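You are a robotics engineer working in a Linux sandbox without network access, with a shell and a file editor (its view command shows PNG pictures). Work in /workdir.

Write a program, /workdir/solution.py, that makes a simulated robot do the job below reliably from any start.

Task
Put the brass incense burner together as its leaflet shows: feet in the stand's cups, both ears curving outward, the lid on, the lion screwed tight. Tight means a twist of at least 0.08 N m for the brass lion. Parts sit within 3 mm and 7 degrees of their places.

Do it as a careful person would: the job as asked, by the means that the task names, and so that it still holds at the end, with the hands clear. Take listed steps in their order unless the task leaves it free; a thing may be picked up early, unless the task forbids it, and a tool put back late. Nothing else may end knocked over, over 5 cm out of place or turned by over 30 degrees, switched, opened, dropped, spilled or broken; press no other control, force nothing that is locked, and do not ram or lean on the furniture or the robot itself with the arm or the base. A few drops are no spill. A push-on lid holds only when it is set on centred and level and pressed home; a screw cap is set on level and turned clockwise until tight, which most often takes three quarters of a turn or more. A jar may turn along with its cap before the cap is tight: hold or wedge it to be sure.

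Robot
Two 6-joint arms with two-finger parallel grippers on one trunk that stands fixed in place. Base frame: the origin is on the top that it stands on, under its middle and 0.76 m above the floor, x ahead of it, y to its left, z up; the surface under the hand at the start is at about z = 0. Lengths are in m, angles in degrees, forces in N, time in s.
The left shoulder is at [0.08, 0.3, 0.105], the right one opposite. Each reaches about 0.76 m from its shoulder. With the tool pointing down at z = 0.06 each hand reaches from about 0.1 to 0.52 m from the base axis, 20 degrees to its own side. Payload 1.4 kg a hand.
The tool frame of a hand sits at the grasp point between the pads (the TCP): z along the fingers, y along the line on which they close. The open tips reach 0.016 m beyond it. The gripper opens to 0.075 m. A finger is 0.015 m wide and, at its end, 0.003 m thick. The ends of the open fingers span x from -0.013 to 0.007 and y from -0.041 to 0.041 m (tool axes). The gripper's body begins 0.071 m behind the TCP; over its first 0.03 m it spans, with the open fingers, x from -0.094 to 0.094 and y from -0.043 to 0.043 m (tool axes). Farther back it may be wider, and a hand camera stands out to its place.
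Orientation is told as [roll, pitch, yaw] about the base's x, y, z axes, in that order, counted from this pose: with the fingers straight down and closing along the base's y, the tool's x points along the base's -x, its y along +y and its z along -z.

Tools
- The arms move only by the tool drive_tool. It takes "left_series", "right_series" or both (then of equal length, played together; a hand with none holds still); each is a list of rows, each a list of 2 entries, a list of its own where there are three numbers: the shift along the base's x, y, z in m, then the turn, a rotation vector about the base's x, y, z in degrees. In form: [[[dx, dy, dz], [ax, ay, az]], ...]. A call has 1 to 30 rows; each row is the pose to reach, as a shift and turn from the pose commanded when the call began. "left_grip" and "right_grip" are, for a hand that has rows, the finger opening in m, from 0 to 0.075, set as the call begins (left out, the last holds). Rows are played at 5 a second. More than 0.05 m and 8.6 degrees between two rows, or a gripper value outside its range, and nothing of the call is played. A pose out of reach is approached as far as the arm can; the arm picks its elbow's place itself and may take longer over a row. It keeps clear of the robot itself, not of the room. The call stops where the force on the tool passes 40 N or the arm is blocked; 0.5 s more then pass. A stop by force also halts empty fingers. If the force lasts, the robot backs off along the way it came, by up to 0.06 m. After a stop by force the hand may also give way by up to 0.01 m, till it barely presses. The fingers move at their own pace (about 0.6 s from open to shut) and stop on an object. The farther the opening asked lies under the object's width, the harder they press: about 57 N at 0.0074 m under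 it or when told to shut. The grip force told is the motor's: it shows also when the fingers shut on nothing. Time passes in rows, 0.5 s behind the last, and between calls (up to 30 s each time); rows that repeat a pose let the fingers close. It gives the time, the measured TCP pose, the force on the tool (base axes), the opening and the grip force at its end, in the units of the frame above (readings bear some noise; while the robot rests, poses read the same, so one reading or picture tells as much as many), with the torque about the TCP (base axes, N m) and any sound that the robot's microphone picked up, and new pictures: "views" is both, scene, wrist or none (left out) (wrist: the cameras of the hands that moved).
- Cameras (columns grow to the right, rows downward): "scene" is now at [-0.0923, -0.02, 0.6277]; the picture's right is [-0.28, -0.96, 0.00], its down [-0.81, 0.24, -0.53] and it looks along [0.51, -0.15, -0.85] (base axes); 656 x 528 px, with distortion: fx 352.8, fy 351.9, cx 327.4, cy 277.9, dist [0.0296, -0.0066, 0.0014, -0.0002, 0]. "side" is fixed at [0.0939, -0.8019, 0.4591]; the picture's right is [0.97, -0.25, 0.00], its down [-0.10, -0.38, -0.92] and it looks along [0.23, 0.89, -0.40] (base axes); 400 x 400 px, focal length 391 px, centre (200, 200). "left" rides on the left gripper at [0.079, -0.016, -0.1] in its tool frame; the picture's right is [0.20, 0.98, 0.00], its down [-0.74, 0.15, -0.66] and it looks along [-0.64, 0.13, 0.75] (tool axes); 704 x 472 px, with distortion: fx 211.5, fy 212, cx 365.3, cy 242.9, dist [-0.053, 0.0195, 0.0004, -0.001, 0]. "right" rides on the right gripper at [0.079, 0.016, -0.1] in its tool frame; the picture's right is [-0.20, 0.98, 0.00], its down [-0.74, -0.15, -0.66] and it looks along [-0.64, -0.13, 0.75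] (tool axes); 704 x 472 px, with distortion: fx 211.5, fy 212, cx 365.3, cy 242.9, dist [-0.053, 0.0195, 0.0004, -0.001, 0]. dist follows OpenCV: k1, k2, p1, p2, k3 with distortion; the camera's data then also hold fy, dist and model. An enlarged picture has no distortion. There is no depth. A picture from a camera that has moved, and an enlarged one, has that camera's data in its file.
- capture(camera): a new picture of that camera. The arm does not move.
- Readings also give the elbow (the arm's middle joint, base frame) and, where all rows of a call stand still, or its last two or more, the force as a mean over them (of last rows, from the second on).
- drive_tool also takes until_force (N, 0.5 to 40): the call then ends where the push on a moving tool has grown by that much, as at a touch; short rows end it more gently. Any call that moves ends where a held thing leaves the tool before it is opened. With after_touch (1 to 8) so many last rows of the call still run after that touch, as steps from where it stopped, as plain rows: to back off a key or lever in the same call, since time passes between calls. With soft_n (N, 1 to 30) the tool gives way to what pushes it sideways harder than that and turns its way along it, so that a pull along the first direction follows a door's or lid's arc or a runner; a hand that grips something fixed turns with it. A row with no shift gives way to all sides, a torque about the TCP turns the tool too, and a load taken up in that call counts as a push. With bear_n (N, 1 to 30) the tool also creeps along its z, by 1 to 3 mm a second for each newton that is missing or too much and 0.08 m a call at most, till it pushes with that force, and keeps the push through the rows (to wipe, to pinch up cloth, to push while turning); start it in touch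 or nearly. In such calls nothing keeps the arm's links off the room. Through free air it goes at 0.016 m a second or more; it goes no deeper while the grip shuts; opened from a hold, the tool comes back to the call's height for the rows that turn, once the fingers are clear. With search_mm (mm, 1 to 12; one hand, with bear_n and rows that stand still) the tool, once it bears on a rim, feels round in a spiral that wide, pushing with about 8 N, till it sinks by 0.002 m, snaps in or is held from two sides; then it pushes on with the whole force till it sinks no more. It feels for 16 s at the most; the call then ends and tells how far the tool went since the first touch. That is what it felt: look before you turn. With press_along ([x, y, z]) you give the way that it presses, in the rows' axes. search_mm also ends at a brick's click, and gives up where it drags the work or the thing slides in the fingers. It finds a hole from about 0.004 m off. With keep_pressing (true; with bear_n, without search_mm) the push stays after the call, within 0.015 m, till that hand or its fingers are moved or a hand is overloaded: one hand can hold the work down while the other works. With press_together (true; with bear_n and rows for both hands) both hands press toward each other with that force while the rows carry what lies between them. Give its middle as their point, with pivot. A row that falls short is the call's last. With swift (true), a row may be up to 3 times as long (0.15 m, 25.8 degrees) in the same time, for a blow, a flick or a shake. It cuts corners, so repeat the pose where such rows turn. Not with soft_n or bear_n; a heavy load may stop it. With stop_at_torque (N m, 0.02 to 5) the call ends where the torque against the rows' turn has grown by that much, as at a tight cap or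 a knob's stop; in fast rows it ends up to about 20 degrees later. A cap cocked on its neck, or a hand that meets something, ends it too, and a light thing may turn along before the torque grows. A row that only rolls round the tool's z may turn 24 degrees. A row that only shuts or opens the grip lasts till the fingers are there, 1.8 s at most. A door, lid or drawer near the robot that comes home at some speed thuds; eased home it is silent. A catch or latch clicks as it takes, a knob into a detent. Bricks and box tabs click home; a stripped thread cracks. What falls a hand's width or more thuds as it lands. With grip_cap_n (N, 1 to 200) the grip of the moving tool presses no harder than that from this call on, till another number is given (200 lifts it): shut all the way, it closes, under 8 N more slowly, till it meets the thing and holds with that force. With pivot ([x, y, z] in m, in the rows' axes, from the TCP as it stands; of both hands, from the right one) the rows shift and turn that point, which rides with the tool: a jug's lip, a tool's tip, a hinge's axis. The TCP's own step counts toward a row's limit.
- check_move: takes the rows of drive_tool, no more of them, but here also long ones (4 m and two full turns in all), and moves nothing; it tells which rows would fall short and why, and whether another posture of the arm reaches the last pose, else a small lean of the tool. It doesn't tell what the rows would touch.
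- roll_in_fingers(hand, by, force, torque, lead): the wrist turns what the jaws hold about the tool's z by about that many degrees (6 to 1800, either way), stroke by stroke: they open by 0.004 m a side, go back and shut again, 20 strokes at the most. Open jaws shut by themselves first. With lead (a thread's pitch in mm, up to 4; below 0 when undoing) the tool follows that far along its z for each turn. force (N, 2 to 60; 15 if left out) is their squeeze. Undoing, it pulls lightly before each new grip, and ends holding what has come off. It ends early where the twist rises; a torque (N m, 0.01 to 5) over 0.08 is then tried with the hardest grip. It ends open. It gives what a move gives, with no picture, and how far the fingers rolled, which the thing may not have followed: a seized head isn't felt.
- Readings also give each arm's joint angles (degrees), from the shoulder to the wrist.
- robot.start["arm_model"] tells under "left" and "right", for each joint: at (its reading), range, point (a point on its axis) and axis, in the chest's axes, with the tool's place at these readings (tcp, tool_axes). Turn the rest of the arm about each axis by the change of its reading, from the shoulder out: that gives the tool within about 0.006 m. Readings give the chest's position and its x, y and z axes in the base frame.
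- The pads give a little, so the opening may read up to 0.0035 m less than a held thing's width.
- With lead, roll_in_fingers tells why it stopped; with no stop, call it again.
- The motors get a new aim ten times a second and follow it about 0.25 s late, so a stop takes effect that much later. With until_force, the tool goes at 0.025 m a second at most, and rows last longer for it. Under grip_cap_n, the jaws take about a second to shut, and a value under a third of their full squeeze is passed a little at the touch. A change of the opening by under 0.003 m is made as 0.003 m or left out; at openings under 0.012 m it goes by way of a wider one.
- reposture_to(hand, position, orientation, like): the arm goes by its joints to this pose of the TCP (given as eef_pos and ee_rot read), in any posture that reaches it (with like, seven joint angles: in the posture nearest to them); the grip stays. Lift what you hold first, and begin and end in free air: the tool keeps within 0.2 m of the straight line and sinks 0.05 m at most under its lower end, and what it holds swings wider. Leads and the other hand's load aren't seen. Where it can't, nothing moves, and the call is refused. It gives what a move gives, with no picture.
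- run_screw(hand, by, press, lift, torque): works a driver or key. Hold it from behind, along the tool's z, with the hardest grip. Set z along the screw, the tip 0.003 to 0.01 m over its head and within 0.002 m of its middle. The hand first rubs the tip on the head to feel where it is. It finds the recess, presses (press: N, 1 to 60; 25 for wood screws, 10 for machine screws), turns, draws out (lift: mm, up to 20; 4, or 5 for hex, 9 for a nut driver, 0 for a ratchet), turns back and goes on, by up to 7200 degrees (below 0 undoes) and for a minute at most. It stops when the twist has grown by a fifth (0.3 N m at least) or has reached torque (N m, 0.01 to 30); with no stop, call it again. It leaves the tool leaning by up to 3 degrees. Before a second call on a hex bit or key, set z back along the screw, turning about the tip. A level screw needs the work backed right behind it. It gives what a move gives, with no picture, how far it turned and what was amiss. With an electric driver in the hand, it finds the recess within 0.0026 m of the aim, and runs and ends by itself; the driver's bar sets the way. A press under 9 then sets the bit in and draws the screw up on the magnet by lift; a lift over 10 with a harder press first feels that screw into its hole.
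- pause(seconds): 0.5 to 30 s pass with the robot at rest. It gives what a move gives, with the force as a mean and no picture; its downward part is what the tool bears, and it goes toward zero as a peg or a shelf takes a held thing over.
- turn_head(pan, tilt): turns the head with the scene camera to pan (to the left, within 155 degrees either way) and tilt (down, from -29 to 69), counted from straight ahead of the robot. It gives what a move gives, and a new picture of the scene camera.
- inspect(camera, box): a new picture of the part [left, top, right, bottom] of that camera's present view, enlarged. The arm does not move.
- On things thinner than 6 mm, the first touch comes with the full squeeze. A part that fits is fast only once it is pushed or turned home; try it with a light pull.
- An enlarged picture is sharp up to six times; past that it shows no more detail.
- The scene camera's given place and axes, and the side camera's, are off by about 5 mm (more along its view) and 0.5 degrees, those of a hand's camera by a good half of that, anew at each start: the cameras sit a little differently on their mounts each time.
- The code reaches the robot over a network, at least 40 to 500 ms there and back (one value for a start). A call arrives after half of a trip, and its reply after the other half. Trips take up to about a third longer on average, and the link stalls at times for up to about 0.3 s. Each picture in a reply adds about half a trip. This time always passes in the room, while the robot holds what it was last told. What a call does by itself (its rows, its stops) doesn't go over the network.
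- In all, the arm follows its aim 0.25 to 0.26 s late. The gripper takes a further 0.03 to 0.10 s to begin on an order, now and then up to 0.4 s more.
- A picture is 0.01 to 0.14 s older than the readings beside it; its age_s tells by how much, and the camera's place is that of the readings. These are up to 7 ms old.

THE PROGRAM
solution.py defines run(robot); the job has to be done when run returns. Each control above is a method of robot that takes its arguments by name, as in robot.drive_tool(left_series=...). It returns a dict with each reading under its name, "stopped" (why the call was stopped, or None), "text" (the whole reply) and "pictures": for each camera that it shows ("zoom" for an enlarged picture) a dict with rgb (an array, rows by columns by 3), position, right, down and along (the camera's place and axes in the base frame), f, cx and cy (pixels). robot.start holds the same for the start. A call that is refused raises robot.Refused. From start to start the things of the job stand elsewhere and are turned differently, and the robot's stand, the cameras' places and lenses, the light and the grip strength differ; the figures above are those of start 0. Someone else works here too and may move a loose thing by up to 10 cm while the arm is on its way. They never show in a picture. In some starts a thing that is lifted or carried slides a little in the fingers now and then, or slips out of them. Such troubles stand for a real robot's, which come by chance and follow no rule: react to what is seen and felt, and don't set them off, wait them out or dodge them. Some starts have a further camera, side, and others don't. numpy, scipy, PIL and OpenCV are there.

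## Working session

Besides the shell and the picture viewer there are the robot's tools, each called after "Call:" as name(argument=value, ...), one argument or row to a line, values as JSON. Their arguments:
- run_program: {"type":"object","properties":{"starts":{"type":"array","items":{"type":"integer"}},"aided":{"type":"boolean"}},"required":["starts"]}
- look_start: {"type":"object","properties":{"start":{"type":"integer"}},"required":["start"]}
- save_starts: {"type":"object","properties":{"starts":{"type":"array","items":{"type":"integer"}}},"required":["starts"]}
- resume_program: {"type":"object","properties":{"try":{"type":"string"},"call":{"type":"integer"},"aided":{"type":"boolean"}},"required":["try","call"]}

Start 0 reads:
t: 0.0
left_eef_pos: [0.3982, 0.2954, 0.1145]
left_ee_rot: [-0.5, 0.6, 0.2]
left_ft_force: [-0.8, -0.1, -0.8]
left_torque: [-0.02, 0.0, -0.04]
left_finger_gap: 0.075
left_grasp_force: 0.1
left_joint angles: [0.5, 25.2, 0.0, 76.1, 79.2, 89.5, 0.6]
left_elbow: [0.1928, 0.2991, 0.344]
right_eef_pos: [0.3985, -0.2945, 0.1221]
right_ee_rot: [0.6, 1.1, -0.3]
right_ft_force: [0.2, -0.4, -0.4]
right_torque: [0.04, -0.02, 0.02]
right_finger_gap: 0.075
right_grasp_force: 0.0
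right_joint angles: [0.5, 25.9, 0.0, 73.5, 81.6, 89.4, 0.8]
right_elbow: [0.195, -0.2991, 0.3419]
chest position: [0.0, 0.0001, 0.105]
chest axes: [[1.0, 0.0, 0.0], [0.0, 1.0, 0.0], [0.0, 0.0, 1.0]]
head pan, tilt: [-16.4, 58.2]
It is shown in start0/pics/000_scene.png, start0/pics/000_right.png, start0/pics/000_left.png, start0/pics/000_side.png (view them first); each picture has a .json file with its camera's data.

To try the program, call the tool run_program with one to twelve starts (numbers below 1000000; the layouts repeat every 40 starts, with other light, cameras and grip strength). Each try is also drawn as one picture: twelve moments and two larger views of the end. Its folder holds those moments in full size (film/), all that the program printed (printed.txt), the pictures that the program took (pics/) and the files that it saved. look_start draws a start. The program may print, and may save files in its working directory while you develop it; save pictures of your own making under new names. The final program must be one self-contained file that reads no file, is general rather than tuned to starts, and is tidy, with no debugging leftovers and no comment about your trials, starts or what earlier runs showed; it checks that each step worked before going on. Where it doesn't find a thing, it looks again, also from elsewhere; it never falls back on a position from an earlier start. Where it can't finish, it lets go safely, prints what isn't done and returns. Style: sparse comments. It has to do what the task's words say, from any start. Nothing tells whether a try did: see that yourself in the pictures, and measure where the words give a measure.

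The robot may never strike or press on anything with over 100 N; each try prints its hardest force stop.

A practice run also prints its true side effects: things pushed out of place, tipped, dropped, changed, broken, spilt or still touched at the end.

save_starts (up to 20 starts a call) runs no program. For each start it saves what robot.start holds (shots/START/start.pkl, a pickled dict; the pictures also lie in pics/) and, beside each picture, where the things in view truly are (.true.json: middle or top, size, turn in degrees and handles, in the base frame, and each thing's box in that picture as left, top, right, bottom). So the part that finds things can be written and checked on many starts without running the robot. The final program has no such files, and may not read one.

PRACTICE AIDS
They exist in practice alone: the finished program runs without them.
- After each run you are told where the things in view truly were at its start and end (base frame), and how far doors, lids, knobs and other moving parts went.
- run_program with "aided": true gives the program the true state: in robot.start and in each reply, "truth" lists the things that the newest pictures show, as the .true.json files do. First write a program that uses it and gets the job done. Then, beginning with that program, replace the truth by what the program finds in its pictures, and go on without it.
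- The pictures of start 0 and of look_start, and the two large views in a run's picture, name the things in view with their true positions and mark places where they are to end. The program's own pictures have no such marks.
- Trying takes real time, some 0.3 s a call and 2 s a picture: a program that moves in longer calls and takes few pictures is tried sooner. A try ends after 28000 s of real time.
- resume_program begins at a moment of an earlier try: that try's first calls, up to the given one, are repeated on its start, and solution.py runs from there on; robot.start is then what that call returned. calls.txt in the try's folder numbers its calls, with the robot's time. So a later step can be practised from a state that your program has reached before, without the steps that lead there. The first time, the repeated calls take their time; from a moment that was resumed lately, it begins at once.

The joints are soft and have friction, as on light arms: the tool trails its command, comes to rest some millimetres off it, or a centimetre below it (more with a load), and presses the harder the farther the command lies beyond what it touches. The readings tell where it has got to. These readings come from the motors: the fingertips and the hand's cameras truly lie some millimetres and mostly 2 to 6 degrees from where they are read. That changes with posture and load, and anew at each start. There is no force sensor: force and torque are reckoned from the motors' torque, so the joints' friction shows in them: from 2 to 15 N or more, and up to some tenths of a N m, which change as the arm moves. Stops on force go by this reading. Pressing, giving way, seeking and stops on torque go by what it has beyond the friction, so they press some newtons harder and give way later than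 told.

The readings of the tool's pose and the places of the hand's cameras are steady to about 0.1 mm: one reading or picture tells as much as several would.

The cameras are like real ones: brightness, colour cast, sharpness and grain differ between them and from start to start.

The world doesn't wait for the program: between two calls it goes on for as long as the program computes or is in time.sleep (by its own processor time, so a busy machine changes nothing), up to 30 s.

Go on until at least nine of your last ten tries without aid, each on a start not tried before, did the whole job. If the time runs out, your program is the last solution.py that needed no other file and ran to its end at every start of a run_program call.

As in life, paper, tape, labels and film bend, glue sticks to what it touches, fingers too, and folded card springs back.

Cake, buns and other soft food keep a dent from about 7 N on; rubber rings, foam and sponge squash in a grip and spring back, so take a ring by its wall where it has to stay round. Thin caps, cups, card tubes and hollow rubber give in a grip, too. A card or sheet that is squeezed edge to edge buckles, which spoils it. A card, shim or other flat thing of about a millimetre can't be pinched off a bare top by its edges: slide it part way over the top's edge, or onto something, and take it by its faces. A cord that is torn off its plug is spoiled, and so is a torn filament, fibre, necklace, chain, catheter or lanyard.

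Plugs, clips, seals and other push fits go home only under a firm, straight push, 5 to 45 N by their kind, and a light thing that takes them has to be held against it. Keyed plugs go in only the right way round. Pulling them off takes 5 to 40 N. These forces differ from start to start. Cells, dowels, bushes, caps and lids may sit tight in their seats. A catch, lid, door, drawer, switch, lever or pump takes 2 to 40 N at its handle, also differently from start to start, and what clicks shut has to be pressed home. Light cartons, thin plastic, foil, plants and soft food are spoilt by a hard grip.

```bash
cd /workdir; ls -laR . | head -50; cat start0/pics/*.json; nproc; free -g; python3 -V; pip list 2>/dev/null
```

```text
.:
total 16
drwxr-xr-x  4 agent agent 4096 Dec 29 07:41 .
drwxr-xr-x 22 root  root  4096 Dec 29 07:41 ..
drwxr-xr-x  2 agent agent 4096 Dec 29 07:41 pics
drwxr-xr-x  3 agent agent 4096 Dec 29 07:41 start0

./pics:
total 8
drwxr-xr-x 2 agent agent 4096 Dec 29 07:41 .
drwxr-xr-x 4 agent agent 4096 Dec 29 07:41 ..

./start0:
total 12
drwxr-xr-x 3 agent agent 4096 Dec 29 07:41 .
drwxr-xr-x 4 agent agent 4096 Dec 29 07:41 ..
drwxr-xr-x 2 agent agent 4096 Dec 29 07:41 pics

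./start0/pics:
total 1668
drwxr-xr-x 2 agent agent   4096 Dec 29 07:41 .
drwxr-xr-x 3 agent agent   4096 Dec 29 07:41 ..
-rw-r--r-- 1 agent agent    275 Jan  1  1970 000_left.json
-rw-r--r-- 1 agent agent 432699 Jan  1  1970 000_left.png
-rw-r--r-- 1 agent agent    277 Jan  1  1970 000_right.json
-rw-r--r-- 1 agent agent 458111 Jan  1  1970 000_right.png
-rw-r--r-- 1 agent agent    277 Jan  1  1970 000_scene.json
-rw-r--r-- 1 agent agent 527024 Jan  1  1970 000_scene.png
-rw-r--r-- 1 agent agent    198 Jan  1  1970 000_side.json
-rw-r--r-- 1 agent agent 261491 Jan  1  1970 000_side.png
{"position": [0.3199, 0.2801, 0.216], "right": [-0.2066, 0.9784, -0.0072], "down": [0.7449, 0.1621, 0.6473], "along": [0.6345, 0.1283, -0.7622], "f": 211.5, "cx": 365.3, "cy": 242.9, "fy": 212.0, "dist": [-0.053, 0.0195, 0.0004, -0.001, 0], "model": "radial", "age_s": 0.052}{"position": [0.3214, -0.2794, 0.2248], "right": [0.2074, 0.9783, 0.0063], "down": [0.7504, -0.1632, 0.6405], "along": [0.6276, -0.1282, -0.7679], "f": 211.5, "cx": 365.3, "cy": 242.9, "fy": 212.0, "dist": [-0.053, 0.0195, 0.0004, -0.001, 0], "model": "radial", "age_s": 0.033}{"position": [-0.0923, -0.02, 0.6277], "right": [-0.2832, -0.9591, 0.0], "down": [-0.8147, 0.2405, -0.5276], "along": [0.506, -0.1494, -0.8495], "f": 352.8, "cx": 327.4, "cy": 277.9, "fy": 351.9, "dist": [0.0296, -0.0066, 0.0014, -0.0002, 0], "model": "radial", "age_s": 0.031}{"position": [0.0939, -0.8019, 0.4591], "right": [0.9685, -0.2492, 0.0], "down": [-0.0986, -0.383, -0.9185], "along": [0.2289, 0.8895, -0.3955], "f": 390.9, "cx": 200.0, "cy": 200.0, "age_s": 0.047}2
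               total        used        free      shared  buff/cache   available
Mem:               3           0           3           0           0           3
Swap:              0           0           0
Python 3.13.15
```

View /workdir/start0/pics/000_scene.png

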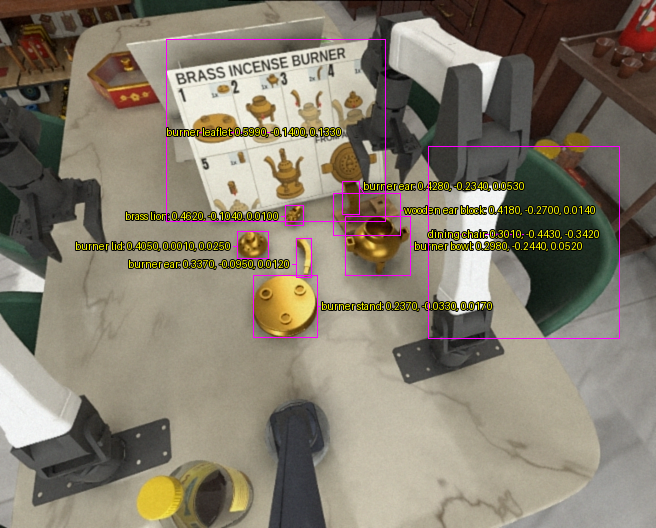

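View /workdir/start0/pics/000_right.png

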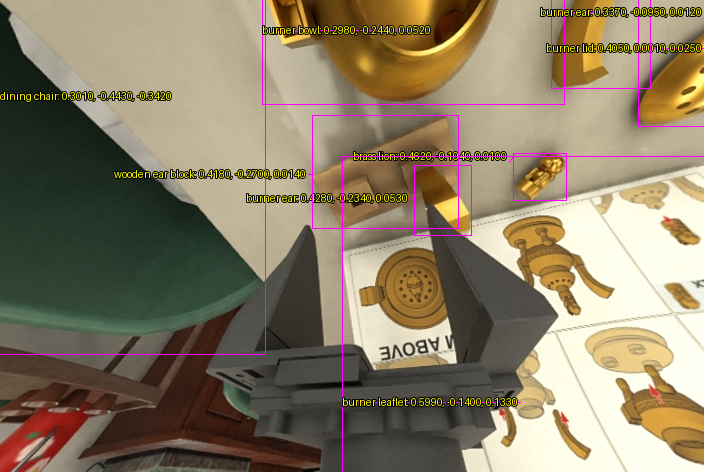

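View /workdir/start0/pics/000_left.png

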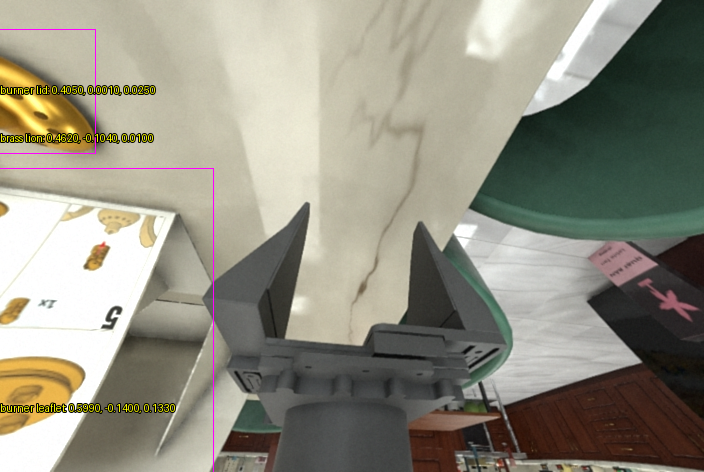

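View /workdir/start0/pics/000_side.png

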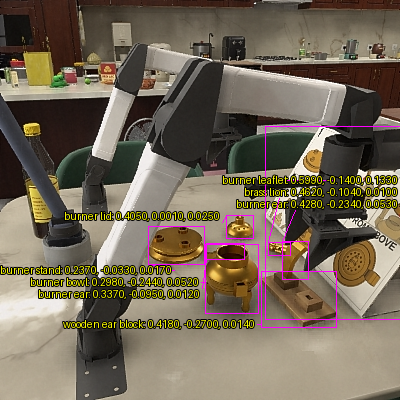

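Call:
save_starts(
  starts=[0,1,2,3,4,5,6,7,8,9,10,11,12,13,14,15,16,17,18,19],
)

```text
shots/0: start.pkl, pics/000_scene.true.json, pics/000_right.true.json, pics/000_left.true.json, pics/000_side.true.json
shots/1: start.pkl, pics/000_scene.true.json, pics/000_right.true.json, pics/000_left.true.json, pics/000_side.true.json
shots/2: start.pkl, pics/000_scene.true.json, pics/000_right.true.json, pics/000_left.true.json, pics/000_side.true.json
shots/3: start.pkl, pics/000_scene.true.json, pics/000_right.true.json, pics/000_left.true.json, pics/000_side.true.json
shots/4: start.pkl, pics/000_scene.true.json, pics/000_right.true.json, pics/000_left.true.json, pics/000_side.true.json
shots/5: start.pkl, pics/000_scene.true.json, pics/000_right.true.json, pics/000_left.true.json, pics/000_side.true.json
shots/6: start.pkl, pics/000_scene.true.json, pics/000_right.true.json, pics/000_left.true.json, pics/000_side.true.json
shots/7: start.pkl, pics/000_scene.true.json, pics/000_right.true.json, pics/000_left.true.json, pics/000_side.true.json
shots/8: start.pkl, pics/000_scene.true.json, pics/000_right.true.json, pics/000_left.true.json, pics/000_side.true.json
shots/9: start.pkl, pics/000_scene.true.json, pics/000_right.true.json, pics/000_left.true.json, pics/000_side.true.json
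shots/10: start.pkl, pics/000_scene.true.json, pics/000_right.true.json, pics/000_left.true.json, pics/000_side.true.json
shots/11: start.pkl, pics/000_scene.true.json, pics/000_right.true.json, pics/000_left.true.json, pics/000_side.true.json
shots/12: start.pkl, pics/000_scene.true.json, pics/000_right.true.json, pics/000_left.true.json, pics/000_side.true.json
shots/13: start.pkl, pics/000_scene.true.json, pics/000_right.true.json, pics/000_left.true.json, pics/000_side.true.json
shots/14: start.pkl, pics/000_scene.true.json, pics/000_right.true.json, pics/000_left.true.json, pics/000_side.true.json
shots/15: start.pkl, pics/000_scene.true.json, pics/000_right.true.json, pics/000_left.true.json, pics/000_side.true.json
shots/16: start.pkl, pics/000_scene.true.json, pics/000_right.true.json, pics/000_left.true.json, pics/000_side.true.json
shots/17: start.pkl, pics/000_scene.true.json, pics/000_right.true.json, pics/000_left.true.json, pics/000_side.true.json
shots/18: start.pkl, pics/000_scene.true.json, pics/000_right.true.json, pics/000_left.true.json, pics/000_side.true.json
shots/19: start.pkl, pics/000_scene.true.json, pics/000_right.true.json, pics/000_left.true.json, pics/000_side.true.json
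```

Call:
save_starts(
  starts=[20,21,22,23,24,25,26,27,28,29],
)

```text
shots/20: start.pkl, pics/000_scene.true.json, pics/000_right.true.json, pics/000_left.true.json, pics/000_side.true.json
shots/21: start.pkl, pics/000_scene.true.json, pics/000_right.true.json, pics/000_left.true.json, pics/000_side.true.json
shots/22: start.pkl, pics/000_scene.true.json, pics/000_right.true.json, pics/000_left.true.json, pics/000_side.true.json
shots/23: start.pkl, pics/000_scene.true.json, pics/000_right.true.json, pics/000_left.true.json, pics/000_side.true.json
shots/24: start.pkl, pics/000_scene.true.json, pics/000_right.true.json, pics/000_left.true.json, pics/000_side.true.json
shots/25: start.pkl, pics/000_scene.true.json, pics/000_right.true.json, pics/000_left.true.json, pics/000_side.true.json
shots/26: start.pkl, pics/000_scene.true.json, pics/000_right.true.json, pics/000_left.true.json, pics/000_side.true.json
shots/27: start.pkl, pics/000_scene.true.json, pics/000_right.true.json, pics/000_left.true.json, pics/000_side.true.json
shots/28: start.pkl, pics/000_scene.true.json, pics/000_right.true.json, pics/000_left.true.json, pics/000_side.true.json
shots/29: start.pkl, pics/000_scene.true.json, pics/000_right.true.json, pics/000_left.true.json, pics/000_side.true.json
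```

```bash
cd /workdir; mkdir -p dev; cat > dev/a.py <<'E'
import pickle, json, numpy as np
d=pickle.load(open('shots/0/start.pkl','rb'))
for k,v in d.items():
    if k=='pictures':
        for c,p in v.items():
            print(c,{a:(b.shape if hasattr(b,'shape') and a=='rgb' else b) for a,b in p.items()})
    else: print(k,':',v)
E
python3 dev/a.py; cat > dev/b.py <<'E'
import pickle, json, numpy as np, glob
for s in range(20):
    d=pickle.load(open(f'shots/{s}/start.pkl','rb'))
    T={}
    print('==',s, list(d['pictures']), d['left_eef_pos'], d['right_eef_pos'], d['pictures']['scene']['position'], d.get('chest position'), d.get('head pan, tilt'))
    t=json.load(open(f'shots/{s}/pics/000_scene.true.json'))
    for th in t['things']:
        print('   ',th['name'],th['centre'],th['size'],th['yaw'],th['tilt'],th['foot_top_z'])
E
python3 dev/b.py
```

```text
stopped : None
text : t: 0.0
left_eef_pos: [0.3982, 0.2954, 0.1145]
left_ee_rot: [-0.5, 0.6, 0.2]
left_ft_force: [-0.8, -0.1, -0.8]
left_torque: [-0.02, 0.0, -0.04]
left_finger_gap: 0.075
left_grasp_force: 0.1
left_joint angles: [0.5, 25.2, 0.0, 76.1, 79.2, 89.5, 0.6]
left_elbow: [0.1928, 0.2991, 0.344]
right_eef_pos: [0.3985, -0.2945, 0.1221]
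right_ee_rot: [0.6, 1.1, -0.3]
right_ft_force: [0.2, -0.4, -0.4]
right_torque: [0.04, -0.02, 0.02]
right_finger_gap: 0.075
right_grasp_force: 0.0
right_joint angles: [0.5, 25.9, 0.0, 73.5, 81.6, 89.4, 0.8]
right_elbow: [0.195, -0.2991, 0.3419]
chest position: [0.0, 0.0001, 0.105]
chest axes: [[1.0, 0.0, 0.0], [0.0, 1.0, 0.0], [0.0, 0.0, 1.0]]
head pan, tilt: [-16.4, 58.2]
t : 0.0
left_eef_pos : [0.3982, 0.2954, 0.1145]
left_ee_rot : [-0.5, 0.6, 0.2]
left_ft_force : [-0.8, -0.1, -0.8]
left_torque : [-0.02, 0.0, -0.04]
left_finger_gap : 0.075
left_grasp_force : 0.1
left_joint angles : [0.5, 25.2, 0.0, 76.1, 79.2, 89.5, 0.6]
left_elbow : [0.1928, 0.2991, 0.344]
right_eef_pos : [0.3985, -0.2945, 0.1221]
right_ee_rot : [0.6, 1.1, -0.3]
right_ft_force : [0.2, -0.4, -0.4]
right_torque : [0.04, -0.02, 0.02]
right_finger_gap : 0.075
right_grasp_force : 0.0
right_joint angles : [0.5, 25.9, 0.0, 73.5, 81.6, 89.4, 0.8]
right_elbow : [0.195, -0.2991, 0.3419]
chest position : [0.0, 0.0001, 0.105]
chest axes : [[1.0, 0.0, 0.0], [0.0, 1.0, 0.0], [0.0, 0.0, 1.0]]
head pan, tilt : [-16.4, 58.2]
scene {'position': array([-0.0923, -0.02  ,  0.6277]), 'right': array([-0.2832, -0.9591,  0.    ]), 'down': array([-0.8147,  0.2405, -0.5276]), 'along': array([ 0.506 , -0.1494, -0.8495]), 'f': 352.8, 'cx': 327.4, 'cy': 277.9, 'fy': 351.9, 'dist': array([ 0.0296, -0.0066,  0.0014, -0.0002,  0.    ]), 'model': 'radial', 'age_s': 0.031, 'rgb': (528, 656, 3)}
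right {'position': array([ 0.3214, -0.2794,  0.2248]), 'right': array([0.2074, 0.9783, 0.0063]), 'down': array([ 0.7504, -0.1632,  0.6405]), 'along': array([ 0.6276, -0.1282, -0.7679]), 'f': 211.5, 'cx': 365.3, 'cy': 242.9, 'fy': 212.0, 'dist': array([-0.053 ,  0.0195,  0.0004, -0.001 ,  0.    ]), 'model': 'radial', 'age_s': 0.033, 'rgb': (472, 704, 3)}
left {'position': array([0.3199, 0.2801, 0.216 ]), 'right': array([-0.2066,  0.9784, -0.0072]), 'down': array([0.7449, 0.1621, 0.6473]), 'along': array([ 0.6345,  0.1283, -0.7622]), 'f': 211.5, 'cx': 365.3, 'cy': 242.9, 'fy': 212.0, 'dist': array([-0.053 ,  0.0195,  0.0004, -0.001 ,  0.    ]), 'model': 'radial', 'age_s': 0.052, 'rgb': (472, 704, 3)}
side {'position': array([ 0.0939, -0.8019,  0.4591]), 'right': array([ 0.9685, -0.2492,  0.    ]), 'down': array([-0.0986, -0.383 , -0.9185]), 'along': array([ 0.2289,  0.8895, -0.3955]), 'f': 390.9, 'cx': 200.0, 'cy': 200.0, 'age_s': 0.047, 'rgb': (400, 400, 3)}
arm_model : {'left': {'at': [0.47, 25.23, 0.0, 76.09, 79.23, 89.48, 0.65], 'range': [[-148.0, 173.0], [-88.0, 118.0], [0.0, 0.0], [2.0, 175.0], [-88.0, 88.0], [2.0, 178.0], [-118.0, 118.0]], 'point': [[0.06, 0.3, -0.0409], [0.08, 0.2998, 0.0], [0.08, 0.2998, 0.0], [0.1925, 0.2989, 0.2389], [0.4445, 0.2968, 0.2496], [0.4833, 0.2966, 0.1752], [0.4435, 0.2966, 0.1403]], 'axis': [[0.0, 0.0, -1.0], [0.0081, 1.0, 0.0], [0.0, 0.0, 0.0], [0.0081, 1.0, 0.0], [0.0081, 1.0, 0.0], [0.9999, -0.0081, -0.0097], [0.0097, 0.0089, 0.9999]], 'slides': [False, False, False, False, False, False, False], 'tcp': [0.3982, 0.2953, 0.0097], 'tool_axes': [[-0.9999, -0.0032, 0.0098], [-0.0033, 1.0, -0.0089], [-0.0097, -0.0089, -0.9999]]}, 'right': {'at': [0.48, 25.94, 0.0, 73.49, 81.64, 89.36, 0.76], 'range': [[-148.0, 173.0], [-88.0, 118.0], [0.0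, 0.0], [2.0, 175.0], [-88.0, 88.0], [2.0, 178.0], [-118.0, 118.0]], 'point': [[0.06, -0.3, -0.0409], [0.08, -0.2998, 0.0], [0.08, -0.2998, 0.0], [0.1955, -0.2988, 0.2374], [0.447, -0.2967, 0.2565], [0.4851, -0.2964, 0.1818], [0.4449, -0.2964, 0.1472]], 'axis': [[0.0, 0.0, 1.0], [-0.0084, 1.0, 0.0], [0.0, 0.0, 0.0], [-0.0084, 1.0, 0.0], [-0.0084, 1.0, 0.0], [-0.9998, -0.0084, 0.0187], [-0.0188, 0.011, -0.9998]], 'slides': [False, False, False, False, False, False, False], 'tcp': [0.3985, -0.2947, 0.0171], 'tool_axes': [[-0.9998, 0.0048, 0.0188], [0.005, 0.9999, 0.0109], [-0.0188, 0.011, -0.9998]]}}
== 0 ['scene', 'right', 'left', 'side'] [0.3982, 0.2954, 0.1145] [0.3985, -0.2945, 0.1221] [-0.0923 -0.02    0.6277] [0.0, 0.0001, 0.105] [-16.4, 58.2]
    burner stand [0.237, -0.033, 0.017] [0.128, 0.128, 0.034] -98.0 0 [0.0, 0.034]
    burner bowl [0.298, -0.244, 0.052] [0.129, 0.096, 0.104] -94.0 0 [0.0, 0.104]
    burner lid [0.405, 0.001, 0.025] [0.068, 0.068, 0.05] -173.0 0 [0.0, 0.05]
    burner ear [0.428, -0.234, 0.053] [0.039, 0.03, 0.083] 8.0 2 [0.011, 0.095]
    burner ear [0.337, -0.095, 0.012] [0.039, 0.03, 0.083] 66.0 85 [-0.007, 0.031]
    brass lion [0.462, -0.104, 0.01] [0.024, 0.038, 0.046] 56.0 96 [-0.01, 0.029]
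    wooden ear block [0.418, -0.27, 0.014] [0.14, 0.07, 0.028] -82.0 0 [0.0, 0.029]
    burner leaflet [0.599, -0.14, 0.133] [0.42, 0.193, 0.265] -90.0 0 [0.0, 0.265]
    dining chair [0.301, -0.443, -0.342] [0.524, 0.526, 0.836] -177.0 0 [-0.76, 0.076]
== 1 ['scene', 'right', 'left', 'side'] [0.299, 0.2415, 0.1182] [0.3982, -0.2947, 0.1226] [-0.0876 -0.0036  0.6298] [-0.0002, -0.0002, 0.1049] [-2.8, 56.5]
    burner stand [0.336, 0.043, 0.017] [0.128, 0.128, 0.034] -47.0 0 [0.0, 0.034]
    burner bowl [0.44, -0.146, 0.052] [0.129, 0.096, 0.104] -68.0 0 [0.0, 0.104]
    burner lid [0.218, 0.097, 0.025] [0.068, 0.068, 0.05] -53.0 0 [0.0, 0.05]
    burner ear [0.159, -0.017, 0.012] [0.039, 0.03, 0.083] -179.0 85 [-0.007, 0.031]
    burner ear [0.54, -0.027, 0.053] [0.039, 0.03, 0.083] 51.0 2 [0.011, 0.095]
    brass lion [0.217, -0.025, 0.01] [0.024, 0.038, 0.046] 12.0 96 [-0.01, 0.029]
    burner leaflet [0.526, 0.187, 0.133] [0.42, 0.193, 0.265] -46.0 0 [0.0, 0.265]
    wooden ear block [0.504, -0.016, 0.014] [0.14, 0.07, 0.028] -39.0 0 [0.0, 0.029]
    sweets box leaflet [0.637, 0.397, 0.133] [0.42, 0.193, 0.265] 135.0 0 [0.0, 0.265]
    dining chair [0.526, -0.242, -0.342] [0.524, 0.526, 0.836] -132.0 0 [-0.76, 0.076]
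== 2 ['scene', 'right', 'left', 'side'] [0.3974, 0.2939, 0.1253] [0.3979, -0.2941, 0.1249] [-0.0899 -0.0076  0.6276] [-0.0, 0.0, 0.105] [-6.2, 58.2]
    burner stand [0.31, -0.11, 0.017] [0.128, 0.128, 0.034] -90.0 0 [0.0, 0.034]
    burner bowl [0.147, -0.183, 0.052] [0.129, 0.096, 0.104] -92.0 0 [0.0, 0.104]
    burner lid [0.39, 0.0, 0.025] [0.068, 0.068, 0.05] -90.0 0 [0.0, 0.05]
    burner ear [0.326, 0.076, 0.012] [0.039, 0.03, 0.083] 11.0 85 [-0.007, 0.031]
    burner ear [0.293, -0.335, 0.053] [0.039, 0.03, 0.083] -9.0 2 [0.011, 0.095]
    brass lion [0.217, 0.018, 0.01] [0.024, 0.038, 0.046] -130.0 96 [-0.01, 0.029]
    wooden ear block [0.284, -0.298, 0.014] [0.14, 0.07, 0.028] -99.0 0 [0.0, 0.029]
    burner leaflet [0.549, -0.14, 0.133] [0.42, 0.193, 0.265] -90.0 0 [0.0, 0.265]
== 3 ['scene', 'right', 'left', 'side'] [0.2921, 0.3742, 0.1259] [0.3977, -0.2945, 0.1222] [-0.0919 -0.0128  0.6264] [0.0, -0.0, 0.1049] [-10.6, 59.3]
    burner stand [0.345, -0.006, 0.017] [0.128, 0.128, 0.034] -36.0 0 [0.0, 0.034]
    burner bowl [0.414, -0.193, 0.052] [0.129, 0.096, 0.104] -58.0 0 [0.0, 0.104]
    burner lid [0.234, 0.071, 0.025] [0.068, 0.068, 0.05] 38.0 0 [0.0, 0.05]
    burner ear [0.487, -0.08, 0.053] [0.039, 0.03, 0.083] 52.0 2 [0.011, 0.095]
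    burner ear [0.542, -0.123, 0.053] [0.039, 0.03, 0.083] 52.0 2 [0.011, 0.095]
    brass lion [0.155, -0.051, 0.01] [0.024, 0.038, 0.046] 165.0 96 [-0.01, 0.029]
    wooden ear block [0.506, -0.113, 0.014] [0.14, 0.07, 0.028] -38.0 0 [0.0, 0.029]
    burner leaflet [0.527, 0.111, 0.133] [0.42, 0.193, 0.265] -46.0 0 [0.0, 0.265]
    sweets box leaflet [0.637, 0.326, 0.133] [0.42, 0.193, 0.265] 135.0 0 [0.0, 0.265]
    lotus seed dish [0.612, 0.562, 0.023] [0.065, 0.056, 0.046] 145.0 0 [0.0, 0.046]
    dining chair [0.526, -0.313, -0.342] [0.524, 0.526, 0.836] -132.0 0 [-0.76, 0.076]
== 4 ['scene', 'right', 'left', 'side'] [0.2919, 0.3745, 0.1158] [0.4046, -0.2975, 0.1221] [-0.0862 -0.0129  0.6326] [-0.0, -0.0001, 0.1051] [-9.9, 54.3]
    burner stand [0.332, -0.035, 0.017] [0.128, 0.128, 0.034] -45.0 0 [0.0, 0.034]
    burner bowl [0.391, -0.238, 0.052] [0.129, 0.096, 0.104] -20.0 0 [0.0, 0.104]
    burner lid [0.246, 0.066, 0.025] [0.068, 0.068, 0.05] 166.0 0 [0.0, 0.05]
    burner ear [0.206, -0.061, 0.012] [0.039, 0.03, 0.083] -33.0 85 [-0.007, 0.031]
    burner ear [0.565, -0.147, 0.053] [0.039, 0.03, 0.083] 38.0 2 [0.011, 0.095]
    brass lion [0.383, 0.055, 0.01] [0.024, 0.038, 0.046] 94.0 96 [-0.01, 0.029]
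    wooden ear block [0.532, -0.129, 0.014] [0.14, 0.07, 0.028] -52.0 0 [0.0, 0.029]
    burner leaflet [0.522, 0.112, 0.133] [0.42, 0.193, 0.265] -45.0 0 [0.0, 0.265]
    sweets box leaflet [0.637, 0.326, 0.133] [0.42, 0.193, 0.265] 135.0 0 [0.0, 0.265]
    dining chair [0.526, -0.313, -0.342] [0.524, 0.526, 0.836] -132.0 0 [-0.76, 0.076]
== 5 ['scene', 'right', 'left', 'side'] [0.2988, 0.2424, 0.1191] [0.3974, -0.2947, 0.1227] [-0.0918 -0.0138  0.6266] [-0.0, -0.0, 0.1049] [-11.4, 59.0]
    burner stand [0.318, 0.063, 0.017] [0.128, 0.128, 0.034] -39.0 0 [0.0, 0.034]
    burner bowl [0.389, -0.155, 0.052] [0.129, 0.096, 0.104] -40.0 0 [0.0, 0.104]
    burner lid [0.201, 0.117, 0.025] [0.068, 0.068, 0.05] 44.0 0 [0.0, 0.05]
    burner ear [0.197, -0.071, 0.012] [0.039, 0.03, 0.083] -40.0 85 [-0.007, 0.031]
    burner ear [0.501, -0.064, 0.053] [0.039, 0.03, 0.083] 56.0 2 [0.011, 0.095]
    brass lion [0.274, -0.042, 0.01] [0.024, 0.038, 0.046] 74.0 96 [-0.01, 0.029]
    burner leaflet [0.528, 0.188, 0.133] [0.42, 0.193, 0.265] -46.0 0 [0.0, 0.265]
    wooden ear block [0.463, -0.057, 0.014] [0.14, 0.07, 0.028] -34.0 0 [0.0, 0.029]
    sweets box leaflet [0.637, 0.397, 0.133] [0.42, 0.193, 0.265] 135.0 0 [0.0, 0.265]
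    dining chair [0.526, -0.242, -0.342] [0.524, 0.526, 0.836] -132.0 0 [-0.76, 0.076]
== 6 ['scene', 'right', 'left', 'side'] [0.2985, 0.242, 0.1221] [0.3991, -0.2945, 0.1218] [-0.0799  0.0031  0.6397] [-0.0001, -0.0, 0.1051] [2.3, 49.1]
    burner stand [0.323, 0.04, 0.017] [0.128, 0.128, 0.034] -47.0 0 [0.0, 0.034]
    burner bowl [0.344, -0.179, 0.052] [0.129, 0.096, 0.104] -56.0 0 [0.0, 0.104]
    burner lid [0.288, 0.196, 0.025] [0.068, 0.068, 0.05] 55.0 0 [0.0, 0.05]
    burner ear [0.203, 0.052, 0.012] [0.039, 0.03, 0.083] 125.0 85 [-0.007, 0.031]
    burner ear [0.462, -0.107, 0.053] [0.039, 0.03, 0.083] 37.0 2 [0.011, 0.095]
    brass lion [0.232, -0.069, 0.01] [0.024, 0.038, 0.046] -27.0 96 [-0.01, 0.029]
    burner leaflet [0.524, 0.185, 0.133] [0.42, 0.193, 0.265] -45.0 0 [0.0, 0.265]
    wooden ear block [0.429, -0.088, 0.014] [0.14, 0.07, 0.028] -53.0 0 [0.0, 0.029]
    sweets box leaflet [0.637, 0.397, 0.133] [0.42, 0.193, 0.265] 135.0 0 [0.0, 0.265]
    dining chair [0.526, -0.242, -0.342] [0.524, 0.526, 0.836] -132.0 0 [-0.76, 0.076]
== 7 ['scene', 'right', 'left', 'side'] [0.293, 0.3744, 0.1275] [0.3982, -0.2947, 0.1222] [-0.0863 -0.0059  0.6314] [0.0002, -0.0, 0.1051] [-4.6, 55.3]
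    burner stand [0.347, -0.005, 0.017] [0.128, 0.128, 0.034] -41.0 0 [0.0, 0.034]
    burner bowl [0.353, -0.262, 0.052] [0.129, 0.096, 0.104] -42.0 0 [0.0, 0.104]
    burner lid [0.257, 0.103, 0.025] [0.068, 0.068, 0.05] -105.0 0 [0.0, 0.05]
    burner ear [0.471, -0.135, 0.053] [0.039, 0.03, 0.083] 70.0 2 [0.011, 0.095]
    burner ear [0.179, -0.004, 0.012] [0.039, 0.03, 0.083] -54.0 85 [-0.007, 0.031]
    brass lion [0.219, -0.089, 0.01] [0.024, 0.038, 0.046] -31.0 96 [-0.01, 0.029]
    wooden ear block [0.499, -0.161, 0.014] [0.14, 0.07, 0.028] -20.0 0 [0.0, 0.029]
    burner leaflet [0.522, 0.112, 0.133] [0.42, 0.193, 0.265] -45.0 0 [0.0, 0.265]
    sweets box leaflet [0.637, 0.326, 0.133] [0.42, 0.193, 0.265] 135.0 0 [0.0, 0.265]
    lotus seed dish [0.612, 0.562, 0.023] [0.065, 0.056, 0.046] 145.0 0 [0.0, 0.046]
    dining chair [0.526, -0.313, -0.342] [0.524, 0.526, 0.836] -132.0 0 [-0.76, 0.076]
== 8 ['scene', 'right', 'left', 'side'] [0.2372, 0.4606, 0.1155] [0.3982, -0.2938, 0.1228] [-0.0889 -0.0302  0.6356] [-0.0, -0.0002, 0.1052] [-23.0, 52.1]
    burner stand [0.164, -0.101, 0.017] [0.128, 0.128, 0.034] 164.0 0 [0.0, 0.034]
    burner bowl [0.392, -0.276, 0.052] [0.129, 0.096, 0.104] -32.0 0 [0.0, 0.104]
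    burner lid [0.252, 0.028, 0.025] [0.068, 0.068, 0.05] -103.0 0 [0.0, 0.05]
    burner ear [0.463, -0.16, 0.053] [0.039, 0.03, 0.083] 43.0 2 [0.011, 0.095]
    burner ear [0.342, -0.045, 0.012] [0.039, 0.03, 0.083] 115.0 85 [-0.007, 0.031]
    brass lion [0.245, -0.188, 0.023] [0.024, 0.038, 0.046] -44.0 0 [0.0, 0.046]
    wooden ear block [0.476, -0.196, 0.014] [0.14, 0.07, 0.028] -47.0 0 [0.0, 0.029]
    lotus seed dish [0.576, 0.527, 0.023] [0.065, 0.056, 0.046] 145.0 0 [0.0, 0.046]
    burner leaflet [0.487, 0.077, 0.133] [0.42, 0.193, 0.265] -45.0 0 [0.0, 0.265]
    sweets box leaflet [0.602, 0.291, 0.133] [0.42, 0.193, 0.265] 135.0 0 [0.0, 0.265]
    dining chair [0.267, 0.568, -0.342] [0.524, 0.526, 0.836] 45.0 0 [-0.76, 0.076]
    dining chair [0.491, -0.348, -0.342] [0.524, 0.526, 0.836] -132.0 0 [-0.76, 0.076]
    sweets box lid [0.601, 0.707, 0.041] [0.238, 0.206, 0.081] 135.0 0 [0.0, 0.081]
== 9 ['scene', 'right', 'left', 'side'] [0.3987, 0.2945, 0.1211] [0.3985, -0.2946, 0.1216] [-0.1015 -0.0362  0.6258] [0.0, 0.0, 0.1052] [-31.8, 59.7]
    burner stand [0.137, -0.039, 0.017] [0.128, 0.128, 0.034] 79.0 0 [0.0, 0.034]
    burner bowl [0.246, -0.286, 0.052] [0.129, 0.096, 0.104] -53.0 0 [0.0, 0.104]
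    burner lid [0.393, -0.052, 0.025] [0.068, 0.068, 0.05] 71.0 0 [0.0, 0.05]
    burner ear [0.298, -0.067, 0.012] [0.039, 0.03, 0.083] 14.0 85 [-0.007, 0.031]
    burner ear [0.412, -0.277, 0.053] [0.039, 0.03, 0.083] 5.0 2 [0.011, 0.095]
    brass lion [0.39, 0.054, 0.01] [0.024, 0.038, 0.046] 35.0 96 [-0.01, 0.029]
    wooden ear block [0.394, -0.243, 0.014] [0.14, 0.07, 0.028] -85.0 0 [0.0, 0.029]
    burner leaflet [0.549, -0.14, 0.133] [0.42, 0.193, 0.265] -90.0 0 [0.0, 0.265]
== 10 ['scene', 'right', 'left', 'side'] [0.2997, 0.2428, 0.1368] [0.3977, -0.2945, 0.1222] [-0.0964 -0.0183  0.6232] [-0.0001, -0.0001, 0.1049] [-16.0, 61.9]
    burner stand [0.332, 0.035, 0.017] [0.128, 0.128, 0.034] -45.0 0 [0.0, 0.034]
    burner bowl [0.262, -0.164, 0.052] [0.129, 0.096, 0.104] -41.0 0 [0.0, 0.104]
    burner lid [0.238, 0.125, 0.025] [0.068, 0.068, 0.05] 141.0 0 [0.0, 0.05]
    burner ear [0.437, -0.037, 0.053] [0.039, 0.03, 0.083] 65.0 2 [0.011, 0.095]
    burner ear [0.501, -0.067, 0.053] [0.039, 0.03, 0.083] 65.0 2 [0.011, 0.095]
    brass lion [0.17, -0.036, 0.01] [0.024, 0.038, 0.046] -107.0 96 [-0.01, 0.029]
    burner leaflet [0.522, 0.183, 0.133] [0.42, 0.193, 0.265] -45.0 0 [0.0, 0.265]
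    wooden ear block [0.462, -0.066, 0.014] [0.14, 0.07, 0.028] -25.0 0 [0.0, 0.029]
    sweets box leaflet [0.637, 0.397, 0.133] [0.42, 0.193, 0.265] 135.0 0 [0.0, 0.265]
    dining chair [0.526, -0.242, -0.342] [0.524, 0.526, 0.836] -132.0 0 [-0.76, 0.076]
== 11 ['scene', 'right', 'left', 'side'] [0.3977, 0.2943, 0.106] [0.3983, -0.2949, 0.1213] [-0.0942 -0.0074  0.6234] [-0.0001, -0.0, 0.1051] [-6.4, 61.8]
    burner stand [0.36, -0.11, 0.017] [0.128, 0.128, 0.034] -90.0 0 [0.0, 0.034]
    burner bowl [0.181, -0.16, 0.052] [0.129, 0.096, 0.104] -61.0 0 [0.0, 0.104]
    burner lid [0.35, 0.044, 0.025] [0.068, 0.068, 0.05] 141.0 0 [0.0, 0.05]
    burner ear [0.412, -0.288, 0.053] [0.039, 0.03, 0.083] -30.0 2 [0.011, 0.095]
    burner ear [0.443, -0.137, 0.012] [0.039, 0.03, 0.083] 100.0 85 [-0.007, 0.031]
    brass lion [0.21, -0.03, 0.01] [0.024, 0.038, 0.046] 69.0 96 [-0.01, 0.029]
    wooden ear block [0.381, -0.31, 0.014] [0.14, 0.07, 0.028] -120.0 0 [0.0, 0.029]
    burner leaflet [0.599, -0.14, 0.133] [0.42, 0.193, 0.265] -90.0 0 [0.0, 0.265]
    dining chair [0.301, -0.443, -0.342] [0.524, 0.526, 0.836] -177.0 0 [-0.76, 0.076]
    dining chair [0.19, 0.378, -0.342] [0.524, 0.526, 0.836] 2.0 0 [-0.76, 0.076]
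== 12 ['scene', 'right', 'left', 'side'] [0.2982, 0.2424, 0.1265] [0.3986, -0.2952, 0.1222] [-0.0862  0.0252  0.6352] [0.0, 0.0, 0.1049] [18.8, 51.9]
    burner stand [0.297, 0.071, 0.017] [0.128, 0.128, 0.034] -45.0 0 [0.0, 0.034]
    burner bowl [0.385, -0.076, 0.052] [0.129, 0.096, 0.104] -57.0 0 [0.0, 0.104]
    burner lid [0.226, 0.229, 0.025] [0.068, 0.068, 0.05] -53.0 0 [0.0, 0.05]
    burner ear [0.25, -0.022, 0.012] [0.039, 0.03, 0.083] -137.0 85 [-0.007, 0.031]
    burner ear [0.499, -0.007, 0.053] [0.039, 0.03, 0.083] 40.0 2 [0.011, 0.095]
    brass lion [0.149, 0.134, 0.01] [0.024, 0.038, 0.046] 165.0 96 [-0.01, 0.029]
    burner leaflet [0.487, 0.218, 0.133] [0.42, 0.193, 0.265] -45.0 0 [0.0, 0.265]
    wooden ear block [0.465, 0.01, 0.014] [0.14, 0.07, 0.028] -50.0 0 [0.0, 0.029]
    sweets box leaflet [0.602, 0.432, 0.133] [0.42, 0.193, 0.265] 135.0 0 [0.0, 0.265]
    dining chair [0.491, -0.207, -0.342] [0.524, 0.526, 0.836] -132.0 0 [-0.76, 0.076]
== 13 ['scene', 'right', 'left', 'side'] [0.2995, 0.2425, 0.1452] [0.3976, -0.2947, 0.123] [-0.0861  0.0026  0.6308] [0.0001, -0.0001, 0.1052] [2.0, 55.4]
    burner stand [0.332, 0.035, 0.017] [0.128, 0.128, 0.034] -45.0 0 [0.0, 0.034]
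    burner bowl [0.349, -0.182, 0.052] [0.129, 0.096, 0.104] -41.0 0 [0.0, 0.104]
    burner lid [0.281, 0.168, 0.025] [0.068, 0.068, 0.05] -105.0 0 [0.0, 0.05]
    burner ear [0.236, -0.012, 0.012] [0.039, 0.03, 0.083] -89.0 85 [-0.007, 0.031]
    burner ear [0.487, -0.096, 0.053] [0.039, 0.03, 0.083] 59.0 2 [0.011, 0.095]
    brass lion [0.2, 0.077, 0.01] [0.024, 0.038, 0.046] -97.0 96 [-0.01, 0.029]
    burner leaflet [0.522, 0.183, 0.133] [0.42, 0.193, 0.265] -45.0 0 [0.0, 0.265]
    wooden ear block [0.449, -0.092, 0.014] [0.14, 0.07, 0.028] -31.0 0 [0.0, 0.029]
    sweets box leaflet [0.637, 0.397, 0.133] [0.42, 0.193, 0.265] 135.0 0 [0.0, 0.265]
    dining chair [0.526, -0.242, -0.342] [0.524, 0.526, 0.836] -132.0 0 [-0.76, 0.076]
== 14 ['scene', 'right', 'left', 'side'] [0.299, 0.2422, 0.1257] [0.3975, -0.2947, 0.122] [-0.0872 -0.007   0.6306] [-0.0, 0.0, 0.105] [-5.5, 55.9]
    burner stand [0.208, 0.006, 0.017] [0.128, 0.128, 0.034] -135.0 0 [0.0, 0.034]
    burner bowl [0.341, -0.192, 0.052] [0.129, 0.096, 0.104] -29.0 0 [0.0, 0.104]
    burner lid [0.3, 0.145, 0.025] [0.068, 0.068, 0.05] -153.0 0 [0.0, 0.05]
    burner ear [0.493, -0.003, 0.053] [0.039, 0.03, 0.083] 15.0 2 [0.011, 0.095]
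    burner ear [0.512, -0.071, 0.053] [0.039, 0.03, 0.083] 15.0 2 [0.011, 0.095]
    brass lion [0.275, -0.078, 0.023] [0.024, 0.038, 0.046] -35.0 0 [0.0, 0.046]
    burner leaflet [0.522, 0.183, 0.133] [0.42, 0.193, 0.265] -45.0 0 [0.0, 0.265]
    wooden ear block [0.488, -0.041, 0.014] [0.14, 0.07, 0.028] -75.0 0 [0.0, 0.029]
    sweets box leaflet [0.637, 0.397, 0.133] [0.42, 0.193, 0.265] 135.0 0 [0.0, 0.265]
    dining chair [0.526, -0.242, -0.342] [0.524, 0.526, 0.836] -132.0 0 [-0.76, 0.076]
== 15 ['scene', 'right', 'left', 'side'] [0.2369, 0.461, 0.1257] [0.404, -0.2965, 0.1239] [-0.0886 -0.0152  0.6304] [-0.0001, -0.0001, 0.105] [-12.0, 56.0]
    burner stand [0.319, -0.034, 0.017] [0.128, 0.128, 0.034] -46.0 0 [0.0, 0.034]
    burner bowl [0.399, -0.252, 0.052] [0.129, 0.096, 0.104] -56.0 0 [0.0, 0.104]
    burner lid [0.249, 0.082, 0.025] [0.068, 0.068, 0.05] 155.0 0 [0.0, 0.05]
    burner ear [0.475, -0.137, 0.053] [0.039, 0.03, 0.083] 40.0 2 [0.011, 0.095]
    burner ear [0.52, -0.191, 0.053] [0.039, 0.03, 0.083] 40.0 2 [0.011, 0.095]
    brass lion [0.201, 0.003, 0.01] [0.024, 0.038, 0.046] -30.0 96 [-0.01, 0.029]
    wooden ear block [0.486, -0.173, 0.014] [0.14, 0.07, 0.028] -50.0 0 [0.0, 0.029]
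    lotus seed dish [0.576, 0.527, 0.023] [0.065, 0.056, 0.046] 145.0 0 [0.0, 0.046]
    burner leaflet [0.487, 0.077, 0.133] [0.42, 0.193, 0.265] -45.0 0 [0.0, 0.265]
    sweets box leaflet [0.602, 0.291, 0.133] [0.42, 0.193, 0.265] 135.0 0 [0.0, 0.265]
    dining chair [0.491, -0.348, -0.342] [0.524, 0.526, 0.836] -132.0 0 [-0.76, 0.076]
    dining chair [0.267, 0.568, -0.342] [0.524, 0.526, 0.836] 45.0 0 [-0.76, 0.076]
    sweets box lid [0.601, 0.707, 0.041] [0.238, 0.206, 0.081] 135.0 0 [0.0, 0.081]
== 16 ['scene', 'right', 'left', 'side'] [0.2981, 0.2414, 0.1204] [0.3973, -0.2952, 0.1216] [-0.0816 -0.0073  0.6376] [-0.0002, 0.0001, 0.1048] [-5.3, 50.6]
    burner stand [0.332, 0.035, 0.017] [0.128, 0.128, 0.034] -45.0 0 [0.0, 0.034]
    burner bowl [0.34, -0.181, 0.052] [0.129, 0.096, 0.104] -38.0 0 [0.0, 0.104]
    burner lid [0.308, 0.181, 0.025] [0.068, 0.068, 0.05] -42.0 0 [0.0, 0.05]
    burner ear [0.225, -0.011, 0.012] [0.039, 0.03, 0.083] -17.0 85 [-0.007, 0.031]
    burner ear [0.514, -0.103, 0.053] [0.039, 0.03, 0.083] 65.0 2 [0.011, 0.095]
    brass lion [0.18, 0.058, 0.01] [0.024, 0.038, 0.046] 100.0 96 [-0.01, 0.029]
    burner leaflet [0.524, 0.184, 0.133] [0.42, 0.193, 0.265] -45.0 0 [0.0, 0.265]
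    wooden ear block [0.476, -0.102, 0.014] [0.14, 0.07, 0.028] -25.0 0 [0.0, 0.029]
    sweets box leaflet [0.637, 0.397, 0.133] [0.42, 0.193, 0.265] 135.0 0 [0.0, 0.265]
    dining chair [0.526, -0.242, -0.342] [0.524, 0.526, 0.836] -132.0 0 [-0.76, 0.076]
== 17 ['scene', 'right', 'left', 'side'] [0.2985, 0.2423, 0.1203] [0.3978, -0.2951, 0.1221] [-0.0855 -0.0032  0.6323] [-0.0, 0.0, 0.1048] [-2.4, 54.5]
    burner stand [0.332, 0.035, 0.017] [0.128, 0.128, 0.034] -45.0 0 [0.0, 0.034]
    burner bowl [0.312, -0.179, 0.052] [0.129, 0.096, 0.104] -64.0 0 [0.0, 0.104]
    burner lid [0.23, 0.147, 0.025] [0.068, 0.068, 0.05] 93.0 0 [0.0, 0.05]
    burner ear [0.508, -0.021, 0.053] [0.039, 0.03, 0.083] 39.0 2 [0.011, 0.095]
    burner ear [0.552, -0.075, 0.053] [0.039, 0.03, 0.083] 39.0 2 [0.011, 0.095]
    brass lion [0.187, 0.03, 0.01] [0.024, 0.038, 0.046] 100.0 96 [-0.01, 0.029]
    burner leaflet [0.525, 0.186, 0.133] [0.42, 0.193, 0.265] -46.0 0 [0.0, 0.265]
    wooden ear block [0.518, -0.057, 0.014] [0.14, 0.07, 0.028] -51.0 0 [0.0, 0.029]
    sweets box leaflet [0.637, 0.397, 0.133] [0.42, 0.193, 0.265] 135.0 0 [0.0, 0.265]
    dining chair [0.526, -0.242, -0.342] [0.524, 0.526, 0.836] -132.0 0 [-0.76, 0.076]
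== 18 ['scene', 'right', 'left', 'side'] [0.2926, 0.3741, 0.1294] [0.3978, -0.2955, 0.1321] [-0.0896 -0.0215  0.6311] [-0.0001, -0.0001, 0.105] [-17.0, 55.5]
    burner stand [0.332, -0.035, 0.017] [0.128, 0.128, 0.034] -45.0 0 [0.0, 0.034]
    burner bowl [0.439, -0.227, 0.052] [0.129, 0.096, 0.104] -48.0 0 [0.0, 0.104]
    burner lid [0.297, 0.116, 0.025] [0.068, 0.068, 0.05] -58.0 0 [0.0, 0.05]
    burner ear [0.253, 0.043, 0.02] [0.039, 0.03, 0.083] 119.0 112 [-0.014, 0.053]
    burner ear [0.522, -0.14, 0.053] [0.039, 0.03, 0.083] 40.0 2 [0.011, 0.095]
    brass lion [0.134, -0.07, 0.01] [0.024, 0.038, 0.046] -106.0 96 [-0.01, 0.029]
    wooden ear block [0.488, -0.123, 0.014] [0.14, 0.07, 0.028] -50.0 0 [0.0, 0.029]
    burner leaflet [0.522, 0.112, 0.133] [0.42, 0.193, 0.265] -45.0 0 [0.0, 0.265]
    sweets box leaflet [0.637, 0.326, 0.133] [0.42, 0.193, 0.265] 135.0 0 [0.0, 0.265]
    lotus seed dish [0.612, 0.562, 0.023] [0.065, 0.056, 0.046] 145.0 0 [0.0, 0.046]
    dining chair [0.526, -0.313, -0.342] [0.524, 0.526, 0.836] -132.0 0 [-0.76, 0.076]
== 19 ['scene', 'right', 'left', 'side'] [0.2996, 0.2424, 0.1259] [0.3981, -0.2951, 0.1222] [-0.0863  0.0019  0.6312] [-0.0001, 0.0001, 0.1049] [1.5, 55.4]
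    burner stand [0.332, 0.035, 0.017] [0.128, 0.128, 0.034] -45.0 0 [0.0, 0.034]
    burner bowl [0.414, -0.16, 0.052] [0.129, 0.096, 0.104] -33.0 0 [0.0, 0.104]
    burner lid [0.292, 0.176, 0.025] [0.068, 0.068, 0.05] -29.0 0 [0.0, 0.05]
    burner ear [0.224, 0.137, 0.012] [0.039, 0.03, 0.083] -80.0 85 [-0.007, 0.031]
    burner ear [0.544, -0.076, 0.053] [0.039, 0.03, 0.083] 26.0 2 [0.011, 0.095]
    brass lion [0.184, -0.036, 0.01] [0.024, 0.038, 0.046] -67.0 96 [-0.01, 0.029]
    burner leaflet [0.522, 0.183, 0.133] [0.42, 0.193, 0.265] -45.0 0 [0.0, 0.265]
    wooden ear block [0.516, -0.051, 0.014] [0.14, 0.07, 0.028] -64.0 0 [0.0, 0.029]
    sweets box leaflet [0.637, 0.397, 0.133] [0.42, 0.193, 0.265] 135.0 0 [0.0, 0.265]
    dining chair [0.526, -0.242, -0.342] [0.524, 0.526, 0.836] -132.0 0 [-0.76, 0.076]
```

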